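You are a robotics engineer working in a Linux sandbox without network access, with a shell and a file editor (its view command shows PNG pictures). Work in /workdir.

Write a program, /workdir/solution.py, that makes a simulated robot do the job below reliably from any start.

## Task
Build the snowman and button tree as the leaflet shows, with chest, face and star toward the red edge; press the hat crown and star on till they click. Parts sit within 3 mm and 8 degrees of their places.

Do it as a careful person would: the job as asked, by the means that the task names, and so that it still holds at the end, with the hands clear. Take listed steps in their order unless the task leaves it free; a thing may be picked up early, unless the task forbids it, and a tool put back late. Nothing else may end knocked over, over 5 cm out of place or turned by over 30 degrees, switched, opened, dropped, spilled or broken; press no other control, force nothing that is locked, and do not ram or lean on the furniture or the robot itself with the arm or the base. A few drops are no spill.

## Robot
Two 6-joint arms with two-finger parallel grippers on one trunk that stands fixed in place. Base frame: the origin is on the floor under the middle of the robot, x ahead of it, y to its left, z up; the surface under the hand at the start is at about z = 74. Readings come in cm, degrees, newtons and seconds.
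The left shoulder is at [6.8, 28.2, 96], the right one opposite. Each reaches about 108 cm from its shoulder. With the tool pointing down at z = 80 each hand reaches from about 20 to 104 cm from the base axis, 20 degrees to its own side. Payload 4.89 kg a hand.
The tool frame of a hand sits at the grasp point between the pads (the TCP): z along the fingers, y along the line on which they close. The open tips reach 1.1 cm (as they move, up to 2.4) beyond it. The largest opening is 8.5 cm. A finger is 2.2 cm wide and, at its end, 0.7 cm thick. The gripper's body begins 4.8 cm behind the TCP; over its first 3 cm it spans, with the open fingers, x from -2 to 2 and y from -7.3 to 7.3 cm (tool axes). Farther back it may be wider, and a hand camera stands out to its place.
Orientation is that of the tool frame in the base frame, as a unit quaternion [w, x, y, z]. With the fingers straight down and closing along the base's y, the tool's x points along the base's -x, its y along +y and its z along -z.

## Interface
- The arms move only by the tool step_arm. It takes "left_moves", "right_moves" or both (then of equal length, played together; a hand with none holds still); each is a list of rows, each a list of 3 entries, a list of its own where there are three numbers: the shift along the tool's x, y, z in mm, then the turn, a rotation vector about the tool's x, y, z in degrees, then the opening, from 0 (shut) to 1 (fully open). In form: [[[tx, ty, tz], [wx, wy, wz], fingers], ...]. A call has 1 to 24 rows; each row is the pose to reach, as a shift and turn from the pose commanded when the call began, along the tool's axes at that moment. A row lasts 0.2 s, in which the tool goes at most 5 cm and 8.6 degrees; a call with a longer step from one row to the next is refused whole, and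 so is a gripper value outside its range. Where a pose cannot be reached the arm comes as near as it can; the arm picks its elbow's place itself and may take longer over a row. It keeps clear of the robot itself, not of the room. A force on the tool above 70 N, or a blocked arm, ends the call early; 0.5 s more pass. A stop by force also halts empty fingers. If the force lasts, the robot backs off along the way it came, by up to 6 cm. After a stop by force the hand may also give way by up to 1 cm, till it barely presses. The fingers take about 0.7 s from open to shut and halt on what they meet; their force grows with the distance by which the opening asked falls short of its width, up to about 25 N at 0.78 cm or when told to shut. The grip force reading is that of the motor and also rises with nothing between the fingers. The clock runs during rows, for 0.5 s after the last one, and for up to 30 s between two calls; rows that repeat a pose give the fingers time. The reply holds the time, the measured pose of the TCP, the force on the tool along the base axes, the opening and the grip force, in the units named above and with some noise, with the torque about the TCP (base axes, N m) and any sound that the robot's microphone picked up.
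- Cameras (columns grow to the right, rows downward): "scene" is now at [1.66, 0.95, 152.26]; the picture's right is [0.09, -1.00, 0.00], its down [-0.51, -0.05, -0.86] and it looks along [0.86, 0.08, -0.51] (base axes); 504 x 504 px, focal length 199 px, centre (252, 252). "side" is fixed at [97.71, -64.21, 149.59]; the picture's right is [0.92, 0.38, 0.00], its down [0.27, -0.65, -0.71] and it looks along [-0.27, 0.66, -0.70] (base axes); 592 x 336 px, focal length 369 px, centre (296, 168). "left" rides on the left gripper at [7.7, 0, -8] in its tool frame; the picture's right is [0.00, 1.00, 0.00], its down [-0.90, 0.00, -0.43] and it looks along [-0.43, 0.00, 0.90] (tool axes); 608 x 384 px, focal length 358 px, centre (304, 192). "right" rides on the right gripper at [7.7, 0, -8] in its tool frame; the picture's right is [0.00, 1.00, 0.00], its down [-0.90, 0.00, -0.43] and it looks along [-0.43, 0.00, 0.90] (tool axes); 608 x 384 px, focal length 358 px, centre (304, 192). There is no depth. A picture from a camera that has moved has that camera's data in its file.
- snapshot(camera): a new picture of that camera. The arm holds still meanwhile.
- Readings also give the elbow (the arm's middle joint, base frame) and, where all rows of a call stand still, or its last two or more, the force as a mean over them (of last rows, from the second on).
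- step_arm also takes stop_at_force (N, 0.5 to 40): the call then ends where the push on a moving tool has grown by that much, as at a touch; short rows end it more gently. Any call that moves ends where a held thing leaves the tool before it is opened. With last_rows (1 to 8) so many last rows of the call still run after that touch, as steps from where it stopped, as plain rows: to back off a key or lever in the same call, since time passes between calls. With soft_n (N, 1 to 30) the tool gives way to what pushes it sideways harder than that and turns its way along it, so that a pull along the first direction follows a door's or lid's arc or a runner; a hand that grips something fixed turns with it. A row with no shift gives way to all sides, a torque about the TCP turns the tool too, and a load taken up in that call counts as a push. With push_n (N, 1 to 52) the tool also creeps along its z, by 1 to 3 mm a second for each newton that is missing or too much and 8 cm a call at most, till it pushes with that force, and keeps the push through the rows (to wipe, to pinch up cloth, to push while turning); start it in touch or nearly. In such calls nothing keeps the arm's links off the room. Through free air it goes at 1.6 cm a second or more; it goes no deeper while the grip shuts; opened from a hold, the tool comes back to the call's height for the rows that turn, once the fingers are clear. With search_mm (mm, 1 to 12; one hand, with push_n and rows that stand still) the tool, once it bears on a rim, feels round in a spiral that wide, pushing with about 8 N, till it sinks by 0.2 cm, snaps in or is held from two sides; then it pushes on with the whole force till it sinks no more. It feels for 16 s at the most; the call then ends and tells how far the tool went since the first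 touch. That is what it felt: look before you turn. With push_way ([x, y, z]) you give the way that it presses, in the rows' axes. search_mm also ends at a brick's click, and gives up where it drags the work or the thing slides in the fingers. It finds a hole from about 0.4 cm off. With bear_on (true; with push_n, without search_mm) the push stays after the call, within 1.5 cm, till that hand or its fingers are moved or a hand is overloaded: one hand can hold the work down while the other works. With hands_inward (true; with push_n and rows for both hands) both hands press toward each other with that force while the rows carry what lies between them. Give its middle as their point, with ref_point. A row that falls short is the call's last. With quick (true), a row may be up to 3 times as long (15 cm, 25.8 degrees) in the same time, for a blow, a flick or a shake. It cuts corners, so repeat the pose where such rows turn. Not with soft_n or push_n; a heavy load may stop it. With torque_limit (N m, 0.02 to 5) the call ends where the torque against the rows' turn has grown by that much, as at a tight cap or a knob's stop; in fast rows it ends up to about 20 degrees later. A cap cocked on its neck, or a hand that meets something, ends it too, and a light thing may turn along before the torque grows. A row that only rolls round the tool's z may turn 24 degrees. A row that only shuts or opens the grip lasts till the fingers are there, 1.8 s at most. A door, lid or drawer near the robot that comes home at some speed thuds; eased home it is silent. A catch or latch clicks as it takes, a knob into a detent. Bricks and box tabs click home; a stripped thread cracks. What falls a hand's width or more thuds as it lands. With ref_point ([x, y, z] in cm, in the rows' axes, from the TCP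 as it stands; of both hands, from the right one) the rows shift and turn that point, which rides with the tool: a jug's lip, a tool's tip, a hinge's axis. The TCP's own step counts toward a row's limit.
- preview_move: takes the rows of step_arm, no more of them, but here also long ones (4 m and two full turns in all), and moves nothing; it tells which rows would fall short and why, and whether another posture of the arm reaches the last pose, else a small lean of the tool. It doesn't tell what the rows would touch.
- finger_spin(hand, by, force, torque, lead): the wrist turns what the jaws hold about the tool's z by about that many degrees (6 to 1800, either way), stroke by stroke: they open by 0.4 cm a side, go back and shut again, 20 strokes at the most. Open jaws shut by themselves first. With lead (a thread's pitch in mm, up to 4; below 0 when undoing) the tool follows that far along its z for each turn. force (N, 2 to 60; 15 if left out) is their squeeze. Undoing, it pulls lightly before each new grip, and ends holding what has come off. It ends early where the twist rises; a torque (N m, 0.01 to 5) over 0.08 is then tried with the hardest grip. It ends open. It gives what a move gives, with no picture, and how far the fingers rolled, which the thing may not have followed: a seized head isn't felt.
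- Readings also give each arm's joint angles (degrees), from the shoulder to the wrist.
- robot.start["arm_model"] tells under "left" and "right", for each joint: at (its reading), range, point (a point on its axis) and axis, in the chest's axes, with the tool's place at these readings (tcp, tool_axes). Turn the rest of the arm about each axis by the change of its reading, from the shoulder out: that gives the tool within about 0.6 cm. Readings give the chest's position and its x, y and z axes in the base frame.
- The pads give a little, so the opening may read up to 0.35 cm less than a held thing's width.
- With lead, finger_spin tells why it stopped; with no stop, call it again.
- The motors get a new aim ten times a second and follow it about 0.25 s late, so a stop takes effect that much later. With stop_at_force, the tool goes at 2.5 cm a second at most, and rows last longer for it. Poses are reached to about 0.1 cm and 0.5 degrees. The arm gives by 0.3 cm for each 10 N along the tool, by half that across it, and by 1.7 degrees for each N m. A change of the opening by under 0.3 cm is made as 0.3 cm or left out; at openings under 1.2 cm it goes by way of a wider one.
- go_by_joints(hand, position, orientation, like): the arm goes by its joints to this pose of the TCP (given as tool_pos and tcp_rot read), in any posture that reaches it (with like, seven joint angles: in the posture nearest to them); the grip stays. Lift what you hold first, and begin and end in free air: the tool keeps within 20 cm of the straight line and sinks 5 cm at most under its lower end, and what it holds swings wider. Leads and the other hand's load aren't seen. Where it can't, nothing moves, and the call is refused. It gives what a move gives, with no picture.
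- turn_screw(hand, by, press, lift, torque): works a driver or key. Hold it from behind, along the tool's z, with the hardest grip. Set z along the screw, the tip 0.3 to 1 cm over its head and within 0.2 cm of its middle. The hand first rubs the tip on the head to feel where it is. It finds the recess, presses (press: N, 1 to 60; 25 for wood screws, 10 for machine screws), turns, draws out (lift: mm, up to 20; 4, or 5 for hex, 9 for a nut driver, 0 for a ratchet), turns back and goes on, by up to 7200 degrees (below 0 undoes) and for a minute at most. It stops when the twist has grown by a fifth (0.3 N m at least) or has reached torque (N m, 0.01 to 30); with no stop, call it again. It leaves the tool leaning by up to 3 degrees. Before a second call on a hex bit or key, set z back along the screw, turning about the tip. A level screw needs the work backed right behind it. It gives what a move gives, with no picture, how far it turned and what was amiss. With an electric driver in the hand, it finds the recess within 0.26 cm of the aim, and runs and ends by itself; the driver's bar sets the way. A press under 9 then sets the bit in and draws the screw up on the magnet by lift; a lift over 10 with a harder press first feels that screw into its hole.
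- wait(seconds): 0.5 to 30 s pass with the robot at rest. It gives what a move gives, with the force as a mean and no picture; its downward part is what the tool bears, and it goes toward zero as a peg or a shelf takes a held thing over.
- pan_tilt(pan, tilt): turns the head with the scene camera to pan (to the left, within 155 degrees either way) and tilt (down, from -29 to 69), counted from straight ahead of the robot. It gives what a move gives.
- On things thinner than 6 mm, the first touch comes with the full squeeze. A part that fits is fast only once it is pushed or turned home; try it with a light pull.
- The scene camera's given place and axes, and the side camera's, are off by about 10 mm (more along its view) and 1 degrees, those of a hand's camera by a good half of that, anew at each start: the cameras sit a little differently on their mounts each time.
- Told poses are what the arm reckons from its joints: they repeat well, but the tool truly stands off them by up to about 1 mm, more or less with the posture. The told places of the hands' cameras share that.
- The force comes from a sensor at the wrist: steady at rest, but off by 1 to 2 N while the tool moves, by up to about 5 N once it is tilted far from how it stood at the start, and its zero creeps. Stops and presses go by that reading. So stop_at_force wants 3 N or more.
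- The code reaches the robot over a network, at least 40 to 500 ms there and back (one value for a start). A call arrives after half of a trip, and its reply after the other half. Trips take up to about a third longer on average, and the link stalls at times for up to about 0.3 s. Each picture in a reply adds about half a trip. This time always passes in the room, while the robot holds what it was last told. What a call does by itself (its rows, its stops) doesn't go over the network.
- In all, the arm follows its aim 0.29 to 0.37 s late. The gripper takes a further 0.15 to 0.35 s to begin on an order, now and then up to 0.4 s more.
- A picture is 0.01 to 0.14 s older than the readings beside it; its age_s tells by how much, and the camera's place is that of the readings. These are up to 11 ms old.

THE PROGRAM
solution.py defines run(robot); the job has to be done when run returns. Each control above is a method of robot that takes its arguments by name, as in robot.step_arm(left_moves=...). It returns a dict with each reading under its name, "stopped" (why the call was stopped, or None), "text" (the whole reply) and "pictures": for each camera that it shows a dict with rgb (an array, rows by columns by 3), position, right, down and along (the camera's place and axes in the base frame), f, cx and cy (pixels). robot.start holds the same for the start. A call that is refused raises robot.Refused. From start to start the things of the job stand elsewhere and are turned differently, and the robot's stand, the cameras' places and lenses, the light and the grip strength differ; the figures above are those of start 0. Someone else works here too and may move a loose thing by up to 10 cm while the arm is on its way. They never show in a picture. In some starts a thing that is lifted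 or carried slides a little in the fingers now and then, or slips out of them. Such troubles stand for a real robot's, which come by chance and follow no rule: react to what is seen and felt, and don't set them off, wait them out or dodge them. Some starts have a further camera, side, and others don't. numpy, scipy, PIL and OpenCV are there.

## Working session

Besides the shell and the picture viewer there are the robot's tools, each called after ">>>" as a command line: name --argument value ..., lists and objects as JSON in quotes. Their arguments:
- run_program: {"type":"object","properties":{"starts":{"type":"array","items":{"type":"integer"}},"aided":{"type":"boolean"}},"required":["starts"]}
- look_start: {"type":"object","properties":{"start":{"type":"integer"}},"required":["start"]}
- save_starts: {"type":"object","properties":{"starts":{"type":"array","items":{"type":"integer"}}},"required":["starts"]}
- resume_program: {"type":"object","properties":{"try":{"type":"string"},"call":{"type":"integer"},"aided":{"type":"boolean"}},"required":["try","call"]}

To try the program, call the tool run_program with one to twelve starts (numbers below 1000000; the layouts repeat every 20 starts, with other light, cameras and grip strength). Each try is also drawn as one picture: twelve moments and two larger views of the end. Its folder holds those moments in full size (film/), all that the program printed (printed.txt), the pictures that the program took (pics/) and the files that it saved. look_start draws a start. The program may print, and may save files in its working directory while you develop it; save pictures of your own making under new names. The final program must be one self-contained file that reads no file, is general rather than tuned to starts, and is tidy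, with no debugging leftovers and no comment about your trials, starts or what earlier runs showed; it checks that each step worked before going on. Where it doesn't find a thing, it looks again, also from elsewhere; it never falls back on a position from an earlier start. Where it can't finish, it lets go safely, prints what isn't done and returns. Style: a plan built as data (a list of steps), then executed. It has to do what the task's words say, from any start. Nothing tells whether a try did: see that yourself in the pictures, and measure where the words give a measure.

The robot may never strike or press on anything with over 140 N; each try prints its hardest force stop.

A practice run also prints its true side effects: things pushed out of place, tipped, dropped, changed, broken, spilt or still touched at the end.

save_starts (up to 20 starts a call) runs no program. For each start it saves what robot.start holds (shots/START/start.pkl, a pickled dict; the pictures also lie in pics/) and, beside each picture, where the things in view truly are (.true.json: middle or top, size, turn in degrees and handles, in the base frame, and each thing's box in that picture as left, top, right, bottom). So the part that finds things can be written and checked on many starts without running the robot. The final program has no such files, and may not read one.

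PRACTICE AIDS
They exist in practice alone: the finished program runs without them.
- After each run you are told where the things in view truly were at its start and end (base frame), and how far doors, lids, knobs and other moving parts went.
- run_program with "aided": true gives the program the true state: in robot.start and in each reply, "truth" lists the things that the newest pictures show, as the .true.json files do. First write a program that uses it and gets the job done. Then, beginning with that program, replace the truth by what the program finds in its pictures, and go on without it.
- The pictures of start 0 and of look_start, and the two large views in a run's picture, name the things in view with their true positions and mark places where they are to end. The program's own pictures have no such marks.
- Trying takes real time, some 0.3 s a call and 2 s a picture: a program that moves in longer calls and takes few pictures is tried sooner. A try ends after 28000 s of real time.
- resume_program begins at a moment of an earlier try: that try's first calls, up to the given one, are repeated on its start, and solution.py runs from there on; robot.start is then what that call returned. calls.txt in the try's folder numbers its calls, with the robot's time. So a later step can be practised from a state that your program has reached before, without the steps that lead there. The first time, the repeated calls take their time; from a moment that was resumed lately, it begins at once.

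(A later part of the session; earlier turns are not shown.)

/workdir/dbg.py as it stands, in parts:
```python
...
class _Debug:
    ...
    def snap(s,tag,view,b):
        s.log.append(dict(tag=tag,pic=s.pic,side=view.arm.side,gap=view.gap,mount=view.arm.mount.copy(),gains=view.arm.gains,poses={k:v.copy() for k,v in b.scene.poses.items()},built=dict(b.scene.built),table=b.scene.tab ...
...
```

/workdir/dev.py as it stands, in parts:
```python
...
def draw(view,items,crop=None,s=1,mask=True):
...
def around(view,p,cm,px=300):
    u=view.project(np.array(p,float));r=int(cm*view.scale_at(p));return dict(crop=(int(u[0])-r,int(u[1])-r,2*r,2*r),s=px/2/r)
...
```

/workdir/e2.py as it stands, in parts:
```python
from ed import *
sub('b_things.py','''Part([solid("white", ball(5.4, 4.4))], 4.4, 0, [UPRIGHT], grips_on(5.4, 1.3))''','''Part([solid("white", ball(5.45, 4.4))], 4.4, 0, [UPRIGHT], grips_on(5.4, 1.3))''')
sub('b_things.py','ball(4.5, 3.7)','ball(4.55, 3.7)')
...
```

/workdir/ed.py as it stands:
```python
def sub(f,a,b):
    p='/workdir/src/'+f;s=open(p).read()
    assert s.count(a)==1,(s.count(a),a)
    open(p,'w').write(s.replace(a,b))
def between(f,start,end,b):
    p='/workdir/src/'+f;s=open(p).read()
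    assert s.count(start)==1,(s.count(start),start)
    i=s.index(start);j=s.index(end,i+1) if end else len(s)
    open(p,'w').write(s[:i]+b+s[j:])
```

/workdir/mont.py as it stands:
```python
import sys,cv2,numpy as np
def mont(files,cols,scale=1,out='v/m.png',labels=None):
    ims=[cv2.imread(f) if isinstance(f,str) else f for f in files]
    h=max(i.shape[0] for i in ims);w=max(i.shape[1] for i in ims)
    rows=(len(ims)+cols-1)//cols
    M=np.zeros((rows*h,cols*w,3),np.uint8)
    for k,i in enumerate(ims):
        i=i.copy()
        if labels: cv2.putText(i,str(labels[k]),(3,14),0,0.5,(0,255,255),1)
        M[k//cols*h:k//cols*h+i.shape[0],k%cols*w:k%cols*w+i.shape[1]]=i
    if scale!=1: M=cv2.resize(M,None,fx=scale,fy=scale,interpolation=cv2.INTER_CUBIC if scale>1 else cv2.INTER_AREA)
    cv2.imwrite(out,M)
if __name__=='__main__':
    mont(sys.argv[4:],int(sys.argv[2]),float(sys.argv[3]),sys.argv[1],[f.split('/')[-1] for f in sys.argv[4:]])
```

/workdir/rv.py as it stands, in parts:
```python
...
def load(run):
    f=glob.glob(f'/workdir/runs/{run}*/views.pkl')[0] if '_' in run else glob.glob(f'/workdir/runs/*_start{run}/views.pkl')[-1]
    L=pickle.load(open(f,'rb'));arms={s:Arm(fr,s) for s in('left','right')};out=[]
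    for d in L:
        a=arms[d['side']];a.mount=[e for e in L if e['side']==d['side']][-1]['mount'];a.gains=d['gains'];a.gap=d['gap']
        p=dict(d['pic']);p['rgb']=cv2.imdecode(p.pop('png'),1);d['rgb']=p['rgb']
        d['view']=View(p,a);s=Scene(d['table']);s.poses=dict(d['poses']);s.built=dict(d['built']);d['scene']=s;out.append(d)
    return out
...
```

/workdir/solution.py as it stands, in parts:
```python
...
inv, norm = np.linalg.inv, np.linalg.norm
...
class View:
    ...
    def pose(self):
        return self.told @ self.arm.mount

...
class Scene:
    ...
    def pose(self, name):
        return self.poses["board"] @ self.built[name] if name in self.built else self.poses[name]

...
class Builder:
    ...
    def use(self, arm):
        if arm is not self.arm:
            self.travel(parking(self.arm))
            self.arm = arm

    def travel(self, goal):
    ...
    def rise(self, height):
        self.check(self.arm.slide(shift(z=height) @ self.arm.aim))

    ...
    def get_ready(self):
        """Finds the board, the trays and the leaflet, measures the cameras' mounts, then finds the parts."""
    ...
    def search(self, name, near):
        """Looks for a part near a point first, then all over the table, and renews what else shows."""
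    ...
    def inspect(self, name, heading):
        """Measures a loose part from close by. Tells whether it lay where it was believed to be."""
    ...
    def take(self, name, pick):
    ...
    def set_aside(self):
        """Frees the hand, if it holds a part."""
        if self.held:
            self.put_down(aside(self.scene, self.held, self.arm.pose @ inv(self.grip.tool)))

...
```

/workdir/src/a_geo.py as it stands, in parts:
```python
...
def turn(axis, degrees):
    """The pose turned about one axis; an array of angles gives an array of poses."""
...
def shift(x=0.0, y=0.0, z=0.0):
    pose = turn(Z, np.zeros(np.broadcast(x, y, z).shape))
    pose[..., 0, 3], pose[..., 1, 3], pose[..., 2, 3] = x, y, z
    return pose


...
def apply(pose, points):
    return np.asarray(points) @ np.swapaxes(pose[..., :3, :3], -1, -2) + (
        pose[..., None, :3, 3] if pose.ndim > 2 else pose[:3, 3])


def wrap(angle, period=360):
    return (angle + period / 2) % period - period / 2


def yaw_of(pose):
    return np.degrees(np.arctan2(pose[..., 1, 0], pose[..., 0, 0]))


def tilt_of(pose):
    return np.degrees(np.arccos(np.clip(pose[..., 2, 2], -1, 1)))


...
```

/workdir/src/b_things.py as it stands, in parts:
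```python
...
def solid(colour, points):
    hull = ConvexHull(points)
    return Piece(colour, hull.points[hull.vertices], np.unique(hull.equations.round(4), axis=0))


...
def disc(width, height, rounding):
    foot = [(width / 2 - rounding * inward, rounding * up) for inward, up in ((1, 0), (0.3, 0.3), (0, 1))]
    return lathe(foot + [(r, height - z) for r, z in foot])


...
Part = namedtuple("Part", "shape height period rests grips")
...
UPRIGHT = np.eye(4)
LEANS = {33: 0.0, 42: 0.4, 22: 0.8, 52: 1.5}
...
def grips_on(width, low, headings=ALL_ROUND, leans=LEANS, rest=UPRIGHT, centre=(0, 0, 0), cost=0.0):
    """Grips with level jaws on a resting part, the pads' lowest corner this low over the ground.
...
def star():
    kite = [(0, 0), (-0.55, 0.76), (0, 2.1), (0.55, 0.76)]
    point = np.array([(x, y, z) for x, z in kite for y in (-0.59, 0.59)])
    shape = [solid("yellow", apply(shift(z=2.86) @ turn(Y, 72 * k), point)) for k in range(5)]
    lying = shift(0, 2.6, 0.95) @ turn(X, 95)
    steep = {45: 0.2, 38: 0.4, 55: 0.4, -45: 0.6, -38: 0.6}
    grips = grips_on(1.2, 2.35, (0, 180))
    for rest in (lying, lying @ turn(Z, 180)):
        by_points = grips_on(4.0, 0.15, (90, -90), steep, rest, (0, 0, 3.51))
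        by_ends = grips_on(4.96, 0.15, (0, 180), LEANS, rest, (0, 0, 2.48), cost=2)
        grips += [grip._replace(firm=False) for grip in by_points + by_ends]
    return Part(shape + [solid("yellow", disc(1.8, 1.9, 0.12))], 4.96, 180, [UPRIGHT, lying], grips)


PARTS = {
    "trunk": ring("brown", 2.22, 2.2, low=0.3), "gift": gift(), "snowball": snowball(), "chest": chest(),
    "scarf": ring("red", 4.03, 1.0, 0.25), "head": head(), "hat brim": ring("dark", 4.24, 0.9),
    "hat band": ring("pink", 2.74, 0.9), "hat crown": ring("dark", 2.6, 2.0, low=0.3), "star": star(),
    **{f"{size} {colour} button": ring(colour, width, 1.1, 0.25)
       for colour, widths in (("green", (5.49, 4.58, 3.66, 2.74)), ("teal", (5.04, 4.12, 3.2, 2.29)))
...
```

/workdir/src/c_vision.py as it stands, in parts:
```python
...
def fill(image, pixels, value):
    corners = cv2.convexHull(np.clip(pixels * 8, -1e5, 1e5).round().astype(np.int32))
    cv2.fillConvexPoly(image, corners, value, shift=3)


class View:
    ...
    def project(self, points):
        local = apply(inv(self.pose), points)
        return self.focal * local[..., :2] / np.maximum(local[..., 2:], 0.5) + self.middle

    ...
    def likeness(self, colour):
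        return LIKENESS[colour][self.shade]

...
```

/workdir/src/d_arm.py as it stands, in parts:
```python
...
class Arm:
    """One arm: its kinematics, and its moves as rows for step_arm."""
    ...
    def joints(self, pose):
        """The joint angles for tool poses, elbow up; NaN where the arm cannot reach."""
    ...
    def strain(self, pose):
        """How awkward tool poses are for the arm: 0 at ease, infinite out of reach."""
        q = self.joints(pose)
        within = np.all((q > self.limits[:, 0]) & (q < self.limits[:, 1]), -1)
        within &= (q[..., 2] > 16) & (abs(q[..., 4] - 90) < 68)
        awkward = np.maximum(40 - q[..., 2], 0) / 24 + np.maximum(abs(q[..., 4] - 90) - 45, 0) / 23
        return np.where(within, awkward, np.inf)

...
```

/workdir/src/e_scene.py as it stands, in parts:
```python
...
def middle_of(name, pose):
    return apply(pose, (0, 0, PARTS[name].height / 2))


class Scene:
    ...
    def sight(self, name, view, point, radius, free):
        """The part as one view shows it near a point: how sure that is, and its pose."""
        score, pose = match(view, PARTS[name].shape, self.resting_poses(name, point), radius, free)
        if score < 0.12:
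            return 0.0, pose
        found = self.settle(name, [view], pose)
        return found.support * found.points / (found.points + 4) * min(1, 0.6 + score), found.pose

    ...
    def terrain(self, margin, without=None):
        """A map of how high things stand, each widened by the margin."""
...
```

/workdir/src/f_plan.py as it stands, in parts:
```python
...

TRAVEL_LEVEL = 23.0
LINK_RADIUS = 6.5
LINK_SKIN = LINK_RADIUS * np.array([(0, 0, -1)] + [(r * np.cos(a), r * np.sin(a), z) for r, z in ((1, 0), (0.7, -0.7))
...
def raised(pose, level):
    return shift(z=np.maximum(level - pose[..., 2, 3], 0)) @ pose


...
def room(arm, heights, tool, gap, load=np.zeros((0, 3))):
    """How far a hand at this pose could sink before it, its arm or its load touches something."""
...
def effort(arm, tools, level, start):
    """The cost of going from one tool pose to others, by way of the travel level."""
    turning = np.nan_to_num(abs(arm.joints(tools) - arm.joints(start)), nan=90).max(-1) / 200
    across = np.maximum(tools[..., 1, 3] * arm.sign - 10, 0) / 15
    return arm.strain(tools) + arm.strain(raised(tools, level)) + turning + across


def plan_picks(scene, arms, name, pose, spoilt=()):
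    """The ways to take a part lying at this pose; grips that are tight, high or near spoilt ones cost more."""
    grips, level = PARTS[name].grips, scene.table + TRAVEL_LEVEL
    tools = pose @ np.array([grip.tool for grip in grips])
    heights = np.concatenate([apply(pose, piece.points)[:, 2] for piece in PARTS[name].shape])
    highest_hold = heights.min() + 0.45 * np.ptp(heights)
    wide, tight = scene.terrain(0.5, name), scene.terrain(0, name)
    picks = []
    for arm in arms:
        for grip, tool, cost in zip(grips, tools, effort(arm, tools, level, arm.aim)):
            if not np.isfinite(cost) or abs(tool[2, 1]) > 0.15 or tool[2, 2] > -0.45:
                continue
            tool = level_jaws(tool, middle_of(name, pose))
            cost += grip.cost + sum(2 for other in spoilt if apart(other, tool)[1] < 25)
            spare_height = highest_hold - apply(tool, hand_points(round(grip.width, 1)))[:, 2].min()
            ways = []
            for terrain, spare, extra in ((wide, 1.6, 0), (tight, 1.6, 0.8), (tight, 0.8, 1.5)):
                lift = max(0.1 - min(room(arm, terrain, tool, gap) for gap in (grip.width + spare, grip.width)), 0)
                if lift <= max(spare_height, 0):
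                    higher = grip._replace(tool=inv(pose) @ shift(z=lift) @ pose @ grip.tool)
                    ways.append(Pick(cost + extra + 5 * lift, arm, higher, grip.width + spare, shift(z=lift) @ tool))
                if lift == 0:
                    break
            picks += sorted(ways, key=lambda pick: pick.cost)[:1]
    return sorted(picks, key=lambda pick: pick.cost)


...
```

>>> run_program --starts '[310]'

```text
start 310: the program ran to its end; ended at 212 s after 110 calls; force stops 0; side effects: none; picture: runs/016_start310/film.png
truly, at the start (base frame, cm): snow board middle [78.7, 2.2, 82.6], turned 0.0 degrees; large snowball middle [72.6, 31.0, 76.7], turned -98.0 degrees; snowman chest middle [84.1, 31.2, 76.3], turned -141.0 degrees; scarf ring middle [64.8, 40.7, 75.0], turned -98.0 degrees; snowman head middle [61.6, 24.0, 76.0], turned -98.0 degrees; hat brim middle [71.4, 22.6, 74.9], turned -98.0 degrees; hat band middle [83.6, 39.1, 74.9], turned -83.0 degrees; tree trunk middle [71.4, -14.1, 75.6], turned -78.0 degrees; widest green tree button middle [73.2, -22.4, 75.0], turned -78.0 degrees; widest teal tree button middle [62.4, -16.0, 75.0], turned -78.0 degrees; large green tree button middle [83.4, -18.4, 75.0], turned 16.0 degrees; large teal tree button middle [66.0, -32.6, 75.0], turned -78.0 degrees; medium green tree button middle [83.5, -26.4, 75.0], turned -85.0 degrees; medium teal tree button middle [74.9, -30.7, 75.0], turned -78.0 degrees; small green tree button middle [64.2, -24.3, 75.0], turned -78.0 degrees; small teal tree button middle [83.8, 19.1, 75.0], turned -98.0 degrees
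truly, at the end (base frame, cm): snow board middle [78.7, 2.2, 82.6], turned 0.0 degrees; large snowball middle [72.6, 31.0, 76.7], turned -98.0 degrees; snowman chest middle [84.1, 31.2, 76.3], turned -141.0 degrees; scarf ring middle [64.8, 40.7, 75.0], turned -98.0 degrees; snowman head middle [61.6, 24.0, 76.0], turned -98.0 degrees; hat brim middle [71.4, 22.6, 74.9], turned -98.0 degrees; hat band middle [83.6, 39.1, 74.9], turned -83.0 degrees; tree trunk middle [71.2, -14.1, 75.6], turned -78.0 degrees; widest green tree button middle [73.2, -22.4, 75.0], turned -78.0 degrees; widest teal tree button middle [62.4, -16.0, 75.0], turned -78.0 degrees; large green tree button middle [83.4, -18.4, 75.0], turned 16.0 degrees; large teal tree button middle [65.9, -32.6, 75.0], turned -78.0 degrees; medium green tree button middle [83.5, -26.4, 75.0], turned -85.0 degrees; medium teal tree button middle [75.0, -32.6, 75.0], turned -78.0 degrees; small green tree button middle [62.5, -24.4, 75.0], turned -78.0 degrees; small teal tree button middle [83.8, 19.1, 75.0], turned -98.0 degrees
star touch True 0.2419607818923879 0.0 (t 93.6 call 48)
force [-1.3  0.   2. ] (t 95.1 call 49)
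dragged None [-1.  -1.3  7.7] (t 97.2 call 50)
star moved [-0.67  1.07  0.05] 17.95249801400074 asked (3, 1) (t 112.0 call 57)
star touch True 0.3419607818923964 0.0 (t 131.2 call 65)
force [ 0.1 -0.6  0.2] (t 132.7 call 66)
dragged None [ 0.  -1.2  2.1] (t 134.5 call 67)
star moved [ 0.72  0.94 -0.03] -5.0768447817408635 asked (0, 3) (t 139.7 call 71)
medium teal button touch True 0.09196078189239643 0.0 (t 155.6 call 78)
force [ 0.7 -1.4  2.3] (t 157.1 call 79)
dragged None [0.8 0.1 2. ] (t 158.7 call 80)
medium teal button moved [-0.01 -1.95  0.  ] 0.0 asked (0, -2) (t 165.0 call 84)
small green button touch True 0.0719607818924004 0.0 (t 179.0 call 91)
force [-0.6 -0.9  4.8] (t 180.5 call 92)
dragged None [1.2 0.2 4. ] (t 182.2 call 93)
small green button moved [-1.69 -0.06  0.  ] 0.0 asked (-2, 0) (t 188.9 call 97)
trunk touch True 0.10196078189238733 0.0 (t 202.3 call 104)
force [-0.4 -1.   3. ] (t 203.8 call 105)
dragged None [ 0.2 -0.7  7.2] (t 205.4 call 106)
trunk moved [-0.13 -0.06  0.  ] 0.0 asked (-2, 0) (t 211.6 call 110)
```

```bash
cd /workdir && cat > e3.py <<'E'
from ed import *
sub('b_things.py','''        grips += [grip._replace(firm=False) for grip in by_points + by_ends]''','''        by_stem = grips_on(1.8, 0.15, (90, -90), {0: 2.5}, rest, (0, 0, -0.1))
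        grips += [grip._replace(firm=False) for grip in by_points + by_ends + by_stem]''')
E
python e3.py; cat > t24.py <<'E'
from rv import *
L=load('015_start310');s=L[-1]['scene'];arms=[Arm(fr,'right'),Arm(fr,'left')];del L
rng=np.random.default_rng(0);T=s.poses['tan tray'];s.poses.pop('star',None)
if abs(wrap(yaw_of(T),180))>45: print('yaw',yaw_of(T))
hx,hy=14.45,13.5
for name in sys.argv[1:]:
  part=PARTS[name];s.built.pop(name,None)
  for where in('out','in','corner'):
    bad=[];N=40
    for k in range(N):
        yaw=rng.uniform(0,360);g=rng.uniform(0,1,2)
        R=turn(Z,yaw)@part.rests[-1];P=np.vstack([apply(R,p.points) for p in part.shape])
        if where=='out': p=shift(hx+g[0]-P[:,0].min(),rng.uniform(-8,8),0)
        elif where=='in': p=shift(hx-.4-g[0]-P[:,0].max(),rng.uniform(-5,5),.5)
        else: p=shift(hx-.4-g[0]-P[:,0].max(),-hy+.4+g[1]-P[:,1].min(),.5)
        s.poses[name]=T@p@R
        if not plan_picks(s,arms,name,s.poses[name]): bad.append((round(yaw),*g.round(1)[:1+(where=='corner')].tolist()))
    print(name,where,len(bad),'/',N,sorted(bad)[:14]);del s.poses[name]
E
time python t24.py star "widest green button" "small teal button" "hat band"
```

```text
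star out 12 / 40 [(5, 0.9), (146, 0.2), (162, 0.8), (173, 0.2), (222, 0.4), (229, 0.3), (247, 0.7), (291, 0.6), (295, 0.6), (309, 0.0), (311, 0.5), (316, 0.1)]
star in 0 / 40 []
star corner 5 / 40 [(153, 0.4, 0.2), (184, 0.0, 0.2), (251, 0.1, 0.3), (264, 0.5, 0.5), (338, 0.1, 0.0)]
widest green button out 0 / 40 []
widest green button in 0 / 40 []
widest green button corner 0 / 40 []
small teal button out 2 / 40 [(134, 0.0), (199, 0.2)]
small teal button in 0 / 40 []
small teal button corner 5 / 40 [(15, 0.6, 0.4), (29, 0.5, 0.3), (69, 0.7, 0.0), (237, 0.5, 0.4), (237, 0.6, 0.0)]
hat band out 0 / 40 []
hat band in 0 / 40 []
hat band corner 16 / 40 [(3, 0.4, 0.3), (9, 0.3, 0.0), (73, 0.5, 0.2), (76, 0.1, 0.6), (106, 0.6, 0.4), (111, 0.5, 0.4), (176, 0.2, 0.2), (226, 0.1, 0.2), (236, 0.3, 0.5), (249, 0.1, 0.5), (288, 0.2, 0.3), (289, 0.1, 0.4), (329, 0.1, 0.2), (330, 0.6, 0.1)]
real	1m50.651s
user	1m49.508s
sys	0m1.187s
```

```bash
cd /workdir && cat > e4.py <<'E'
from ed import *
between('b_things.py','def star():','PARTS = {','''def star():
    kite = [(0, 0), (-0.55, 0.76), (0, 2.1), (0.55, 0.76)]
    point = np.array([(x, y, z) for x, z in kite for y in (-0.59, 0.59)])
    points = [shift(z=2.86) @ turn(Y, 72 * k) for k in range(5)]
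    shape = [solid("yellow", apply(pose, point)) for pose in points] + [solid("yellow", disc(1.8, 1.9, 0.12))]
    lying = shift(0, 2.6, 0.95) @ turn(X, 95)
    steep = {45: 0.2, 38: 0.4, 55: 0.4, -45: 0.6, -38: 0.6, 0: 2}
    loose = grips_on(4.0, 0.15, (90, -90), steep, lying, (0, 0, 3.51))
    loose += grips_on(4.96, 0.15, (0, 180), {**LEANS, 0: 0}, lying, (0, 0, 2.48), cost=2)
    loose += grips_on(1.8, 0.15, (90, -90), {0: 3}, lying, (0, 0, -0.1))
    for k in (-1, 0, 1):
        loose += grips_on(0.9, 0.15, (72 * k + 90, 72 * k - 90), {0: 5}, lying, apply(points[k], (0, 0, 2.1)))
    loose = [grip._replace(tool=turn(Z, side) @ grip.tool, firm=False) for grip in loose for side in (0, 180)]
    return Part(shape, 4.96, 180, [UPRIGHT, lying], grips_on(1.2, 2.35, (0, 180)) + loose)


''')
E
python e4.py; time python t24.py star
cat > x_pinch.py <<'E'

def run(robot):
    b=Builder(robot);b.get_ready();s=b.scene
    b.use(b.arms[0]);arm=b.arm;name="star"
    s.poses[name]=shift(92.9,-22.7,74)
    for w,j in ((0.9,0),(0.9,2),(1.8,0),(0.9,4)):
        b.inspect(name,0);b.inspect(name,0)
        picks=[p for p in b.picks(name) if p.grip.width==w and p.arm is arm]
        print(w,len(picks))
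        if not picks: continue
        pick=picks[min(j,len(picks)-1)]
        try:
            b.take(name,pick)
            b.rise(8);b.snap("held star");print('gap',arm.gap)
            b.set_aside()
        except Setback as e: print(e)
    b.inspect(name,0)
E
cat src/*.py x_pinch.py dbg.py > solution.py
```

```text
star out 3 / 40 [(5, 0.9), (146, 0.2), (222, 0.4)]
star in 0 / 40 []
star corner 0 / 40 []
real	0m21.772s
user	0m20.693s
sys	0m1.131s
```

>>> run_program --starts '[310]'

```text
start 310: the program ran to its end; ended at 96 s after 59 calls; force stops 0; side effects: none; picture: runs/017_start310/film.png
truly, at the start (base frame, cm): snow board middle [78.7, 2.2, 82.6], turned 0.0 degrees; large snowball middle [72.6, 31.0, 76.7], turned -98.0 degrees; snowman chest middle [84.1, 31.2, 76.3], turned -141.0 degrees; scarf ring middle [64.8, 40.7, 75.0], turned -98.0 degrees; snowman head middle [61.6, 24.0, 76.0], turned -98.0 degrees; hat brim middle [71.4, 22.6, 74.9], turned -98.0 degrees; hat band middle [83.6, 39.1, 74.9], turned -83.0 degrees; tree trunk middle [71.4, -14.1, 75.6], turned -78.0 degrees; widest green tree button middle [73.2, -22.4, 75.0], turned -78.0 degrees; widest teal tree button middle [62.4, -16.0, 75.0], turned -78.0 degrees; large green tree button middle [83.4, -18.4, 75.0], turned 16.0 degrees; large teal tree button middle [66.0, -32.6, 75.0], turned -78.0 degrees; medium green tree button middle [83.5, -26.4, 75.0], turned -85.0 degrees; medium teal tree button middle [74.9, -30.7, 75.0], turned -78.0 degrees; small green tree button middle [64.2, -24.3, 75.0], turned -78.0 degrees; small teal tree button middle [83.8, 19.1, 75.0], turned -98.0 degrees
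truly, at the end (base frame, cm): snow board middle [78.7, 2.2, 82.6], turned 0.0 degrees; large snowball middle [72.6, 31.0, 76.7], turned -98.0 degrees; snowman chest middle [84.1, 31.2, 76.3], turned -141.0 degrees; scarf ring middle [64.8, 40.7, 75.0], turned -98.0 degrees; snowman head middle [61.6, 24.0, 76.0], turned -98.0 degrees; hat brim middle [71.4, 22.6, 74.9], turned -98.0 degrees; hat band middle [83.6, 39.1, 74.9], turned -83.0 degrees; tree trunk middle [71.4, -14.1, 75.6], turned -78.0 degrees; widest green tree button middle [73.2, -22.4, 75.0], turned -78.0 degrees; widest teal tree button middle [62.4, -16.0, 75.0], turned -78.0 degrees; large green tree button middle [83.4, -18.4, 75.0], turned 16.0 degrees; large teal tree button middle [66.0, -32.6, 75.0], turned -78.0 degrees; medium green tree button middle [83.5, -26.4, 75.0], turned -85.0 degrees; medium teal tree button middle [74.9, -30.7, 75.0], turned -78.0 degrees; small green tree button middle [64.2, -24.3, 75.0], turned -78.0 degrees; small teal tree button middle [83.8, 19.1, 75.0], turned -98.0 degrees
0.9 0 (t 84.2 call 45)
0.9 0 (t 87.8 call 49)
1.8 0 (t 91.0 call 53)
0.9 0 (t 94.3 call 57)
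```

```bash
cd /workdir && tail -14 runs/017_start310/dbg.txt; cat > t25.py <<'E'
from rv import *
L=load('017_start310');s=L[-1]['scene'];arms=[Arm(fr,'right'),Arm(fr,'left')];del L
p=s.poses['star'];a=arms[0]
for g in PARTS['star'].grips:
    t=p@g.tool
    if g.width in(.9,1.8) and t[2,2]<0: print(g.width,t[:3,3],t[2,:3],a.strain(t),a.strain(raised(t,97)),a.joints(t).round(),round(room(a,s.terrain(0,'star'),t,g.width+.8),2))
E
python t25.py
```

```text
   track leaflet 0.99 74 [ 0.73 -0.4   0.17]
   sight star 0.81 [ 92.81 -22.75  74.9 ] -43.4 89.6 [-1.79 -1.85 -1.56]
   sight star 0.82 [ 92.84 -22.74  74.97] -43.3 92.5 [ 0.03  0.01 -0.05]
0.9 0
   sight star 0.83 [ 92.84 -22.74  74.96] -43.2 92.0 [ 0.   -0.01  0.01]
   sight star 0.82 [ 92.85 -22.75  74.97] -43.3 92.2 [ 0. -0. -0.]
0.9 0
   sight star 0.81 [ 92.85 -22.75  74.97] -43.3 92.3 [ 0. -0.  0.]
   sight star 0.83 [ 92.84 -22.75  74.96] -43.3 92.0 [-0.01  0.    0.  ]
1.8 0
   sight star 0.82 [ 92.84 -22.75  74.96] -43.3 92.1 [-0.  0. -0.]
   sight star 0.82 [ 92.84 -22.75  74.95] -43.3 91.9 [ 0.   -0.01  0.  ]
0.9 0
   sight star 0.82 [ 92.85 -22.74  74.97] -43.3 92.3 [ 0.    0.01 -0.  ]
1.8 [ 92.96 -22.61  76.54] [ 0.05 -0.01 -1.  ] 0.49711863720513233 inf [  5.  73.  28.  99.  92. -42.] 0.1
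1.8 [ 92.96 -22.61  76.54] [-0.05  0.01 -1.  ] 0.4971186372051351 inf [  5.  73.  28.  99.  92. 138.] 0.1
0.9 [ 89.05 -23.86  76.72] [ 0.01 -0.05 -1.  ] 0.0 0.4777396614569369 [  4.  64.  46. 108.  92.  29.] -0.88
0.9 [ 89.05 -23.86  76.72] [-0.01  0.05 -1.  ] 0.0 0.4777396614569369 [   4.   64.   46.  108.   92. -151.] -0.88
0.9 [ 89.51 -26.28  76.81] [ 0.05 -0.01 -1.  ] 0.0 0.4649835979833594 [  2.  64.  46. 108.  92. -44.] -0.84
0.9 [ 89.51 -26.28  76.81] [-0.05  0.01 -1.  ] 0.0 0.46498359798336314 [  2.  64.  46. 108.  92. 136.] -0.87
0.9 [ 91.96 -26.59  76.75] [ 0.02  0.05 -1.  ] 0.11884775209281173 inf [   2.   68.   37.  104.   92. -117.] 0.25
0.9 [ 91.96 -26.59  76.75] [-0.02 -0.05 -1.  ] 0.11884775209281173 inf [  2.  68.  37. 104.  92.  63.] 0.25
```

```bash
cd /workdir && cat > e5.py <<'E'
from ed import *
sub('f_plan.py','''    grips, level = PARTS[name].grips, scene.table + TRAVEL_LEVEL
''','''    grips = PARTS[name].grips
''')
sub('f_plan.py','''        for grip, tool, cost in zip(grips, tools, effort(arm, tools, level, arm.aim)):''','''        costs = effort(arm, tools, scene.table + LIFT_LEVEL, arm.aim)
        costs += np.minimum(arm.strain(raised(tools, scene.table + TRAVEL_LEVEL)), 2)
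        for grip, tool, cost in zip(grips, tools, costs):''')
sub('f_plan.py','TRAVEL_LEVEL = 23.0\n','LIFT_LEVEL, TRAVEL_LEVEL = 9.0, 23.0\n')
sub('f_plan.py','''by way of the travel level.''','''by way of this level.''')
E
python e5.py; python t24.py star; cat src/*.py x_pinch.py dbg.py > solution.py
```

```text
star out 0 / 40 []
star in 0 / 40 []
star corner 0 / 40 []
```

>>> run_program --starts '[310]'

```text
start 310: the program crashed; ended at 94 s after 51 calls; force stops 0; side effects: none; picture: runs/018_start310/film.png
truly, at the start (base frame, cm): snow board middle [78.7, 2.2, 82.6], turned 0.0 degrees; large snowball middle [72.6, 31.0, 76.7], turned -98.0 degrees; snowman chest middle [84.1, 31.2, 76.3], turned -141.0 degrees; scarf ring middle [64.8, 40.7, 75.0], turned -98.0 degrees; snowman head middle [61.6, 24.0, 76.0], turned -98.0 degrees; hat brim middle [71.4, 22.6, 74.9], turned -98.0 degrees; hat band middle [83.6, 39.1, 74.9], turned -83.0 degrees; tree trunk middle [71.4, -14.1, 75.6], turned -78.0 degrees; widest green tree button middle [73.2, -22.4, 75.0], turned -78.0 degrees; widest teal tree button middle [62.4, -16.0, 75.0], turned -78.0 degrees; large green tree button middle [83.4, -18.4, 75.0], turned 16.0 degrees; large teal tree button middle [66.0, -32.6, 75.0], turned -78.0 degrees; medium green tree button middle [83.5, -26.4, 75.0], turned -85.0 degrees; medium teal tree button middle [74.9, -30.7, 75.0], turned -78.0 degrees; small green tree button middle [64.2, -24.3, 75.0], turned -78.0 degrees; small teal tree button middle [83.8, 19.1, 75.0], turned -98.0 degrees
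truly, at the end (base frame, cm): snow board middle [78.7, 2.2, 82.6], turned 0.0 degrees; large snowball middle [72.6, 31.0, 76.7], turned -98.0 degrees; snowman chest middle [84.1, 31.2, 76.3], turned -141.0 degrees; scarf ring middle [64.8, 40.7, 75.0], turned -98.0 degrees; snowman head middle [61.6, 24.0, 76.0], turned -98.0 degrees; hat brim middle [71.4, 22.6, 74.9], turned -98.0 degrees; hat band middle [83.6, 39.1, 74.9], turned -83.0 degrees; tree trunk middle [71.4, -14.1, 75.6], turned -78.0 degrees; widest green tree button middle [73.2, -22.4, 75.0], turned -78.0 degrees; widest teal tree button middle [62.4, -16.0, 75.0], turned -78.0 degrees; large green tree button middle [83.4, -18.4, 75.0], turned 16.0 degrees; large teal tree button middle [66.0, -32.6, 75.0], turned -78.0 degrees; medium green tree button middle [83.5, -26.4, 75.0], turned -85.0 degrees; medium teal tree button middle [74.9, -30.7, 75.0], turned -78.0 degrees; small green tree button middle [64.2, -24.3, 75.0], turned -78.0 degrees; small teal tree button middle [83.8, 19.1, 75.0], turned -98.0 degrees
0.9 2 (t 81.6 call 45)
the fingers shut to 0.0 cm instead of on the star (t 94.2 call 51)
Traceback (most recent call last):
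  File "solution.py", line 1574, in run
    try: _run(_Robot(robot))
         ~~~~^^^^^^^^^^^^^^^
  File "solution.py", line 1534, in run
    b.inspect(name,0);b.inspect(name,0)
    ~~~~~~~~~^^^^^^^^
  File "solution.py", line 1217, in inspect
    centre = middle_of(name, scene.poses[name])
                             ~~~~~~~~~~~^^^^^^
KeyError: 'star'
```

```bash
cd /workdir && cat > e6.py <<'E'
from ed import *
between('b_things.py','def star():','PARTS = {','''def star():
    kite = [(0, 0), (-0.55, 0.76), (0, 2.1), (0.55, 0.76)]
    point = np.array([(x, y, z) for x, z in kite for y in (-0.59, 0.59)])
    shape = [solid("yellow", apply(shift(z=2.86) @ turn(Y, 72 * k), point)) for k in range(5)]
    lying = shift(0, 2.6, 0.95) @ turn(X, 95)
    steep = {45: 0.2, 38: 0.4, 55: 0.4, -45: 0.6, -38: 0.6, 0: 2}
    flat = {0: 0, 22: 0, 35: 0}
    by_points = grips_on(4.0, 0.15, (90, -90), steep, lying, (0, 0, 3.51))
    by_ends = grips_on(4.96, 0.15, (0, 180), flat, lying, (0, 0, 2.48), cost=2)
    by_stem = grips_on(1.8, 0.15, (90, -90), {0: 0}, lying, (0, 0, -0.1), cost=3)
    askew = [grip for side in (1, -1)
             for grip in grips_on(4.5, 0.15, (40 * side, 40 * side + 180), flat, lying, (0.55 * side, 0, 1.75), cost=4)]
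    loose = [grip._replace(tool=turn(Z, face) @ grip.tool, firm=False)
             for grip in by_points + by_ends + by_stem + askew for face in (0, 180)]
    return Part(shape + [solid("yellow", disc(1.8, 1.9, 0.12))], 4.96, 180, [UPRIGHT, lying],
                grips_on(1.2, 2.35, (0, 180)) + loose)


''')
E
python e6.py; python t24.py star; python - <<'E'
from dev import *
P=PARTS['star'];pts=np.vstack([p.points for p in P.shape])
for g in P.grips:
    if g.width==4.5 and abs(g.tool[1,2])>.99:
        q=apply(inv(g.tool),pts);m=abs(q[:,0])<1.1;a,b=q[m][q[m][:,1].argmin()],q[m][q[m][:,1].argmax()];print(a,b)
E
cat > x_pinch.py <<'E'

def run(robot):
    b=Builder(robot);b.get_ready();s=b.scene
    b.use(b.arms[0]);arm=b.arm;name="star"
    s.poses[name]=shift(92.9,-22.7,74)
    for w,j in ((1.8,0),(4.5,0),(4.5,3),(4.5,6),(1.8,0),(4.96,1)):
        if name not in s.poses: b.search(name,arm.pose[:3,3])
        b.inspect(name,0);b.inspect(name,0)
        picks=[p for p in b.picks(name) if p.grip.width==w and p.arm is arm]
        print(w,len(picks))
        if not picks: continue
        pick=picks[min(j,len(picks)-1)]
        try:
            b.take(name,pick)
            b.rise(8);b.snap("held star");print('gap',arm.gap)
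            b.travel(shift(0,10,10)@arm.aim);b.snap("held star");print('gap',arm.gap)
            b.set_aside()
        except Setback as e: print(e)
E
cat src/*.py x_pinch.py dbg.py > solution.py
```

```text
star out 0 / 40 []
star in 0 / 40 []
star corner 2 / 40 [(153, 0.4, 0.2), (184, 0.0, 0.2)]
[ 0.05 -2.31  1.08] [-0.04  2.22  1.53]
[ 0.05 -2.31  1.08] [-0.04  2.22  1.53]
[ 0.04 -2.22  1.53] [-0.05  2.31  1.08]
[ 0.04 -2.22  1.53] [-0.05  2.31  1.08]
[-0.05 -2.31  1.08] [0.04 2.22 1.53]
[-0.05 -2.31  1.08] [0.04 2.22 1.53]
[-0.04 -2.22  1.53] [0.05 2.31 1.08]
[-0.04 -2.22  1.53] [0.05 2.31 1.08]
```

>>> run_program --starts '[310]'

```text
start 310: the program crashed; ended at 216 s after 104 calls; force stops 0; side effects: snow star is still touched; picture: runs/019_start310/film.png
truly, at the start (base frame, cm): snow board middle [78.7, 2.2, 82.6], turned 0.0 degrees; large snowball middle [72.6, 31.0, 76.7], turned -98.0 degrees; snowman chest middle [84.1, 31.2, 76.3], turned -141.0 degrees; scarf ring middle [64.8, 40.7, 75.0], turned -98.0 degrees; snowman head middle [61.6, 24.0, 76.0], turned -98.0 degrees; hat brim middle [71.4, 22.6, 74.9], turned -98.0 degrees; hat band middle [83.6, 39.1, 74.9], turned -83.0 degrees; tree trunk middle [71.4, -14.1, 75.6], turned -78.0 degrees; widest green tree button middle [73.2, -22.4, 75.0], turned -78.0 degrees; widest teal tree button middle [62.4, -16.0, 75.0], turned -78.0 degrees; large green tree button middle [83.4, -18.4, 75.0], turned 16.0 degrees; large teal tree button middle [66.0, -32.6, 75.0], turned -78.0 degrees; medium green tree button middle [83.5, -26.4, 75.0], turned -85.0 degrees; medium teal tree button middle [74.9, -30.7, 75.0], turned -78.0 degrees; small green tree button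 middle [64.2, -24.3, 75.0], turned -78.0 degrees; small teal tree button middle [83.8, 19.1, 75.0], turned -98.0 degrees
truly, at the end (base frame, cm): snow board middle [78.7, 2.2, 82.6], turned 0.0 degrees; large snowball middle [72.6, 31.0, 76.7], turned -98.0 degrees; snowman chest middle [84.1, 31.2, 76.3], turned -141.0 degrees; scarf ring middle [64.8, 40.7, 75.0], turned -98.0 degrees; snowman head middle [61.6, 24.0, 76.0], turned -98.0 degrees; hat brim middle [71.4, 22.6, 74.9], turned -98.0 degrees; hat band middle [83.6, 39.1, 74.9], turned -83.0 degrees; tree trunk middle [71.4, -14.1, 75.6], turned -78.0 degrees; widest green tree button middle [73.2, -22.4, 75.0], turned -78.0 degrees; widest teal tree button middle [62.4, -16.0, 75.0], turned -78.0 degrees; large green tree button middle [83.4, -18.4, 75.0], turned 16.0 degrees; large teal tree button middle [66.0, -32.6, 75.0], turned -78.0 degrees; medium green tree button middle [83.5, -26.4, 75.0], turned -85.0 degrees; medium teal tree button middle [74.9, -30.7, 75.0], turned -78.0 degrees; small green tree button middle [64.2, -24.3, 75.0], turned -78.0 degrees; small teal tree button middle [83.8, 19.1, 75.0], turned -98.0 degrees
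1.8 2 (t 82.5 call 45)
the right arm has no free way (t 93.4 call 51)
Traceback (most recent call last):
  File "solution.py", line 1577, in run
    try: _run(_Robot(robot))
         ~~~~^^^^^^^^^^^^^^^
  File "solution.py", line 1536, in run
    if name not in s.poses: b.search(name,arm.pose[:3,3])
                            ~~~~~~~~^^^^^^^^^^^^^^^^^^^^^
  File "solution.py", line 1214, in search
    raise Impasse(f"the {name} is nowhere to be seen")
<run_path>.Impasse: the star is nowhere to be seen
```

```bash
cd /workdir && sed -i '/b.travel(shift(0,10,10)/d' x_pinch.py && cat src/*.py x_pinch.py dbg.py > solution.py
```

```text
(no output)
```

>>> run_program --starts '[310]'

```text
start 310: the program ran to its end; ended at 300 s after 148 calls; force stops 0; side effects: none; picture: runs/020_start310/film.png
truly, at the start (base frame, cm): snow board middle [78.7, 2.2, 82.6], turned 0.0 degrees; large snowball middle [72.6, 31.0, 76.7], turned -98.0 degrees; snowman chest middle [84.1, 31.2, 76.3], turned -141.0 degrees; scarf ring middle [64.8, 40.7, 75.0], turned -98.0 degrees; snowman head middle [61.6, 24.0, 76.0], turned -98.0 degrees; hat brim middle [71.4, 22.6, 74.9], turned -98.0 degrees; hat band middle [83.6, 39.1, 74.9], turned -83.0 degrees; tree trunk middle [71.4, -14.1, 75.6], turned -78.0 degrees; widest green tree button middle [73.2, -22.4, 75.0], turned -78.0 degrees; widest teal tree button middle [62.4, -16.0, 75.0], turned -78.0 degrees; large green tree button middle [83.4, -18.4, 75.0], turned 16.0 degrees; large teal tree button middle [66.0, -32.6, 75.0], turned -78.0 degrees; medium green tree button middle [83.5, -26.4, 75.0], turned -85.0 degrees; medium teal tree button middle [74.9, -30.7, 75.0], turned -78.0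 degrees; small green tree button middle [64.2, -24.3, 75.0], turned -78.0 degrees; small teal tree button middle [83.8, 19.1, 75.0], turned -98.0 degrees
truly, at the end (base frame, cm): snow board middle [78.7, 2.2, 82.6], turned 0.0 degrees; large snowball middle [72.6, 31.0, 76.7], turned -98.0 degrees; snowman chest middle [84.1, 31.2, 76.3], turned -141.0 degrees; scarf ring middle [64.8, 40.7, 75.0], turned -98.0 degrees; snowman head middle [61.6, 24.0, 76.0], turned -98.0 degrees; hat brim middle [71.4, 22.6, 74.9], turned -98.0 degrees; hat band middle [83.6, 39.1, 74.9], turned -83.0 degrees; tree trunk middle [71.4, -14.1, 75.6], turned -78.0 degrees; widest green tree button middle [73.2, -22.4, 75.0], turned -78.0 degrees; widest teal tree button middle [62.4, -16.0, 75.0], turned -78.0 degrees; large green tree button middle [83.4, -18.4, 75.0], turned 16.0 degrees; large teal tree button middle [66.0, -32.6, 75.0], turned -78.0 degrees; medium green tree button middle [83.5, -26.4, 75.0], turned -85.0 degrees; medium teal tree button middle [74.9, -30.7, 75.0], turned -78.0 degrees; small green tree button middle [64.2, -24.3, 75.0], turned -78.0 degrees; small teal tree button middle [83.8, 19.1, 75.0], turned -98.0 degrees
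1.8 2 (t 83.0 call 45)
4.5 9 (t 125.6 call 64)
4.5 12 (t 161.3 call 82)
4.5 12 (t 202.6 call 101)
1.8 2 (t 243.9 call 120)
4.96 6 (t 280.6 call 138)
```

```bash
cd /workdir && sed -n '/sight star/,$p' runs/020_start310/dbg.txt | grep -v track | cut -c1-110
```

```text
   sight star 0.81 [ 92.81 -22.74  74.89] -43.3 89.4 [-1.79 -1.85 -1.56]
   sight star 0.83 [ 92.84 -22.75  74.93] -43.3 91.5 [ 0.03 -0.01 -0.05]
1.8 2
   take star right cost 6.8 heading 47.0 lean -4.0 1.8 3.4000000000000004
   pregrip 0.7 88 [-0.11  0.03  0.14]
   gap 1.79 [ 0.8 -0.5  1.3]
gap 1.79
   put down [65.  -2.1 75. ] -30.0 95.0 0
   sight star 0.53 [64.88 -2.27 74.85] -27.3 87.2 [-0.   -0.2   0.24]
   sight star 0.66 [64.94 -2.16 75.43] -28.2 100.5 [ 0.04 -0.04  0.25]
   sight star 0.56 [64.85 -2.26 74.85] -27.1 87.0 [-0.02 -0.2   0.24]
   sight star 0.73 [64.9  -2.12 75.4 ] -27.5 100.3 [ 0.03 -0.01  0.22]
4.5 9
   take star right cost 4.2 heading 13.0 lean 18.0 4.5 6.1
   pregrip 0.53 100 [-0.03 -0.05 -0.12]
   gap 4.52 [ 0.8 -0.8 -0.1]
gap 4.48
   put down [65.  -2.1 75. ] -30.0 95.0 0.1137784118952851
   sight star 0.59 [64.97 -2.24 74.88] -33.0 88.9 [-0.13 -0.05  0.2 ]
   sight star 0.71 [65.06 -2.18 75.42] -33.7 100.4 [-0.06  0.07  0.24]
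   sight star 0.55 [64.96 -2.24 74.87] -33.0 87.8 [-0.07 -0.12 -0.01]
   sight star 0.76 [65.03 -2.18 75.4 ] -34.1 100.1 [-0.03 -0.   -0.01]
4.5 12
   take star right cost 5.0 heading -254.0 lean 31.0 4.5 6.1
   pregrip 0.85 99 [-0.01  0.01 -0.41]
   gap 4.56 [ 0.3 -0.4  0.5]
gap 4.56
   put down [65.  -2.1 75. ] -30.0 95.0 0.06419738555841832
   sight star 0.58 [65.22 -2.48 74.89] -31.8 89.9 [ 0.17 -0.32  0.16]
   sight star 0.73 [65.26 -2.45 75.45] -31.3 100.6 [ 0.24 -0.26  0.26]
   sight star 0.57 [65.17 -2.58 74.88] -31.3 89.3 [-0.11 -0.17 -0.08]
   sight star 0.78 [65.21 -2.41 75.4 ] -30.7 100.0 [-0.03  0.02 -0.02]
4.5 12
   take star right cost 6.1 heading -71.0 lean 39.0 4.5 5.3
   pregrip 0.74 103 [-0.13 -0.05 -0.41]
   gap 4.56 [-0.2  0.4 -1.3]
gap 4.56
   put down [65.  -2.1 75. ] -30.0 95.0 0.0925804304476145
   sight star 0.59 [65.08 -2.39 74.89] -32.3 89.4 [ 0.   -0.22  0.18]
   sight star 0.75 [65.13 -2.25 75.41] -31.9 100.1 [ 0.09 -0.05  0.24]
   sight star 0.67 [65.05 -2.37 74.9 ] -31.2 88.7 [-0.08 -0.17 -0.02]
   sight star 0.72 [65.12 -2.22 75.39] -32.0 99.9 [-0.01  0.03 -0.  ]
1.8 2
   take star right cost 3.9 heading 238.0 lean -5.0 1.8 3.4000000000000004
   pregrip 0.59 116 [ 0.01 -0.17  0.7 ]
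   gap 1.79 [ 0.3  0.  -0.8]
gap 1.79
   put down [65.  -2.1 75. ] -30.0 95.0 0
   sight star 0.53 [64.88 -2.36 74.89] -29.9 89.2 [-0.1  -0.24  0.19]
   sight star 0.7 [64.85 -2.25 75.42] -30.2 100.3 [-0.13 -0.09  0.24]
   sight star 0.57 [64.78 -2.34 74.86] -29.3 87.5 [-0.05 -0.14 -0.  ]
   sight star 0.7 [64.9  -2.27 75.35] -31.1 99.5 [ 0.03 -0.01 -0.03]
4.96 6
   take star right cost 2.4 heading -30.0 lean 23.0 4.96 6.5600000000000005
   pregrip 0.63 100 [ 0.11 -0.1   0.04]
   gap 5.02 [ 1.4  0.  -0.9]
gap 5.02
   put down [65.  -2.1 75. ] -30.0 95.0 0.15804012979977528
```

```bash
cd /workdir && cat > t26.py <<'E'
from rv import *
ims=[];lab=[];S=[]
for run in ('020_start310','015_start307','015_start319','014_start211','015_start304','015_start303'):
    L=[d for d in load(run) if d['tag'] in('look star',)]
    for d in (L[4:6] if run[:3]=='020' else L[:1]+L[-1:]):
        v=d['view'];s=d['scene'];c=middle_of('star',s.pose('star'))
        su,p=s.sight('star',v,c,2.5,v.free);A=around(v,c,3.6,250)
        ims.append(draw(v,[(PARTS['star'].shape,p)],**A));lab.append(f'{run[-3:]} {su:.2f} t{tilt_of(p):.0f}')
        rgb=v.rgb.copy();v.rgb=np.dstack([v.likeness('yellow'),v.likeness('brown')+v.likeness('wood'),v.likeness('dark')])*2;ims.append(draw(v,[],**A));lab.append('')
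        m=np.zeros(v.free.shape,np.uint8)
        for q in PARTS['star'].shape: fill(m,v.project(apply(p,q.points)),1)
        m=cv2.erode(m,np.ones((3,3),np.uint8))>0;l=rgb[m]+.08;sh=np.log(np.c_[l[:,::2]/l[:,1:2],l.mean(1)]);S.append(sh)
S=np.vstack(S)
for lo in np.arange(-1.8,.3,.2):
    k=(S[:,2]>=lo)&(S[:,2]<lo+.2)
    if k.sum()>20: print(round(lo+.1,1),k.sum(),np.percentile(S[k,:2],[20,50,80],axis=0).T.round(2).tolist())
mont(ims,6,1,'v/a.png',lab)
E
python t26.py
```

```text
-1.1 73 [[0.31, 0.34, 0.36], [-1.36, -1.18, -0.94]]
-0.9 203 [[0.3, 0.32, 0.34], [-1.39, -1.23, -1.07]]
-0.7 797 [[0.25, 0.31, 0.33], [-1.21, -1.04, -0.73]]
-0.5 1819 [[0.26, 0.29, 0.33], [-1.21, -0.97, -0.69]]
-0.3 8181 [[0.27, 0.29, 0.3], [-1.18, -1.03, -0.72]]
-0.1 9096 [[0.28, 0.29, 0.3], [-1.1, -0.87, -0.76]]
0.1 6261 [[0.24, 0.26, 0.28], [-0.92, -0.73, -0.59]]
0.3 3729 [[0.24, 0.25, 0.26], [-0.74, -0.62, -0.56]]
```

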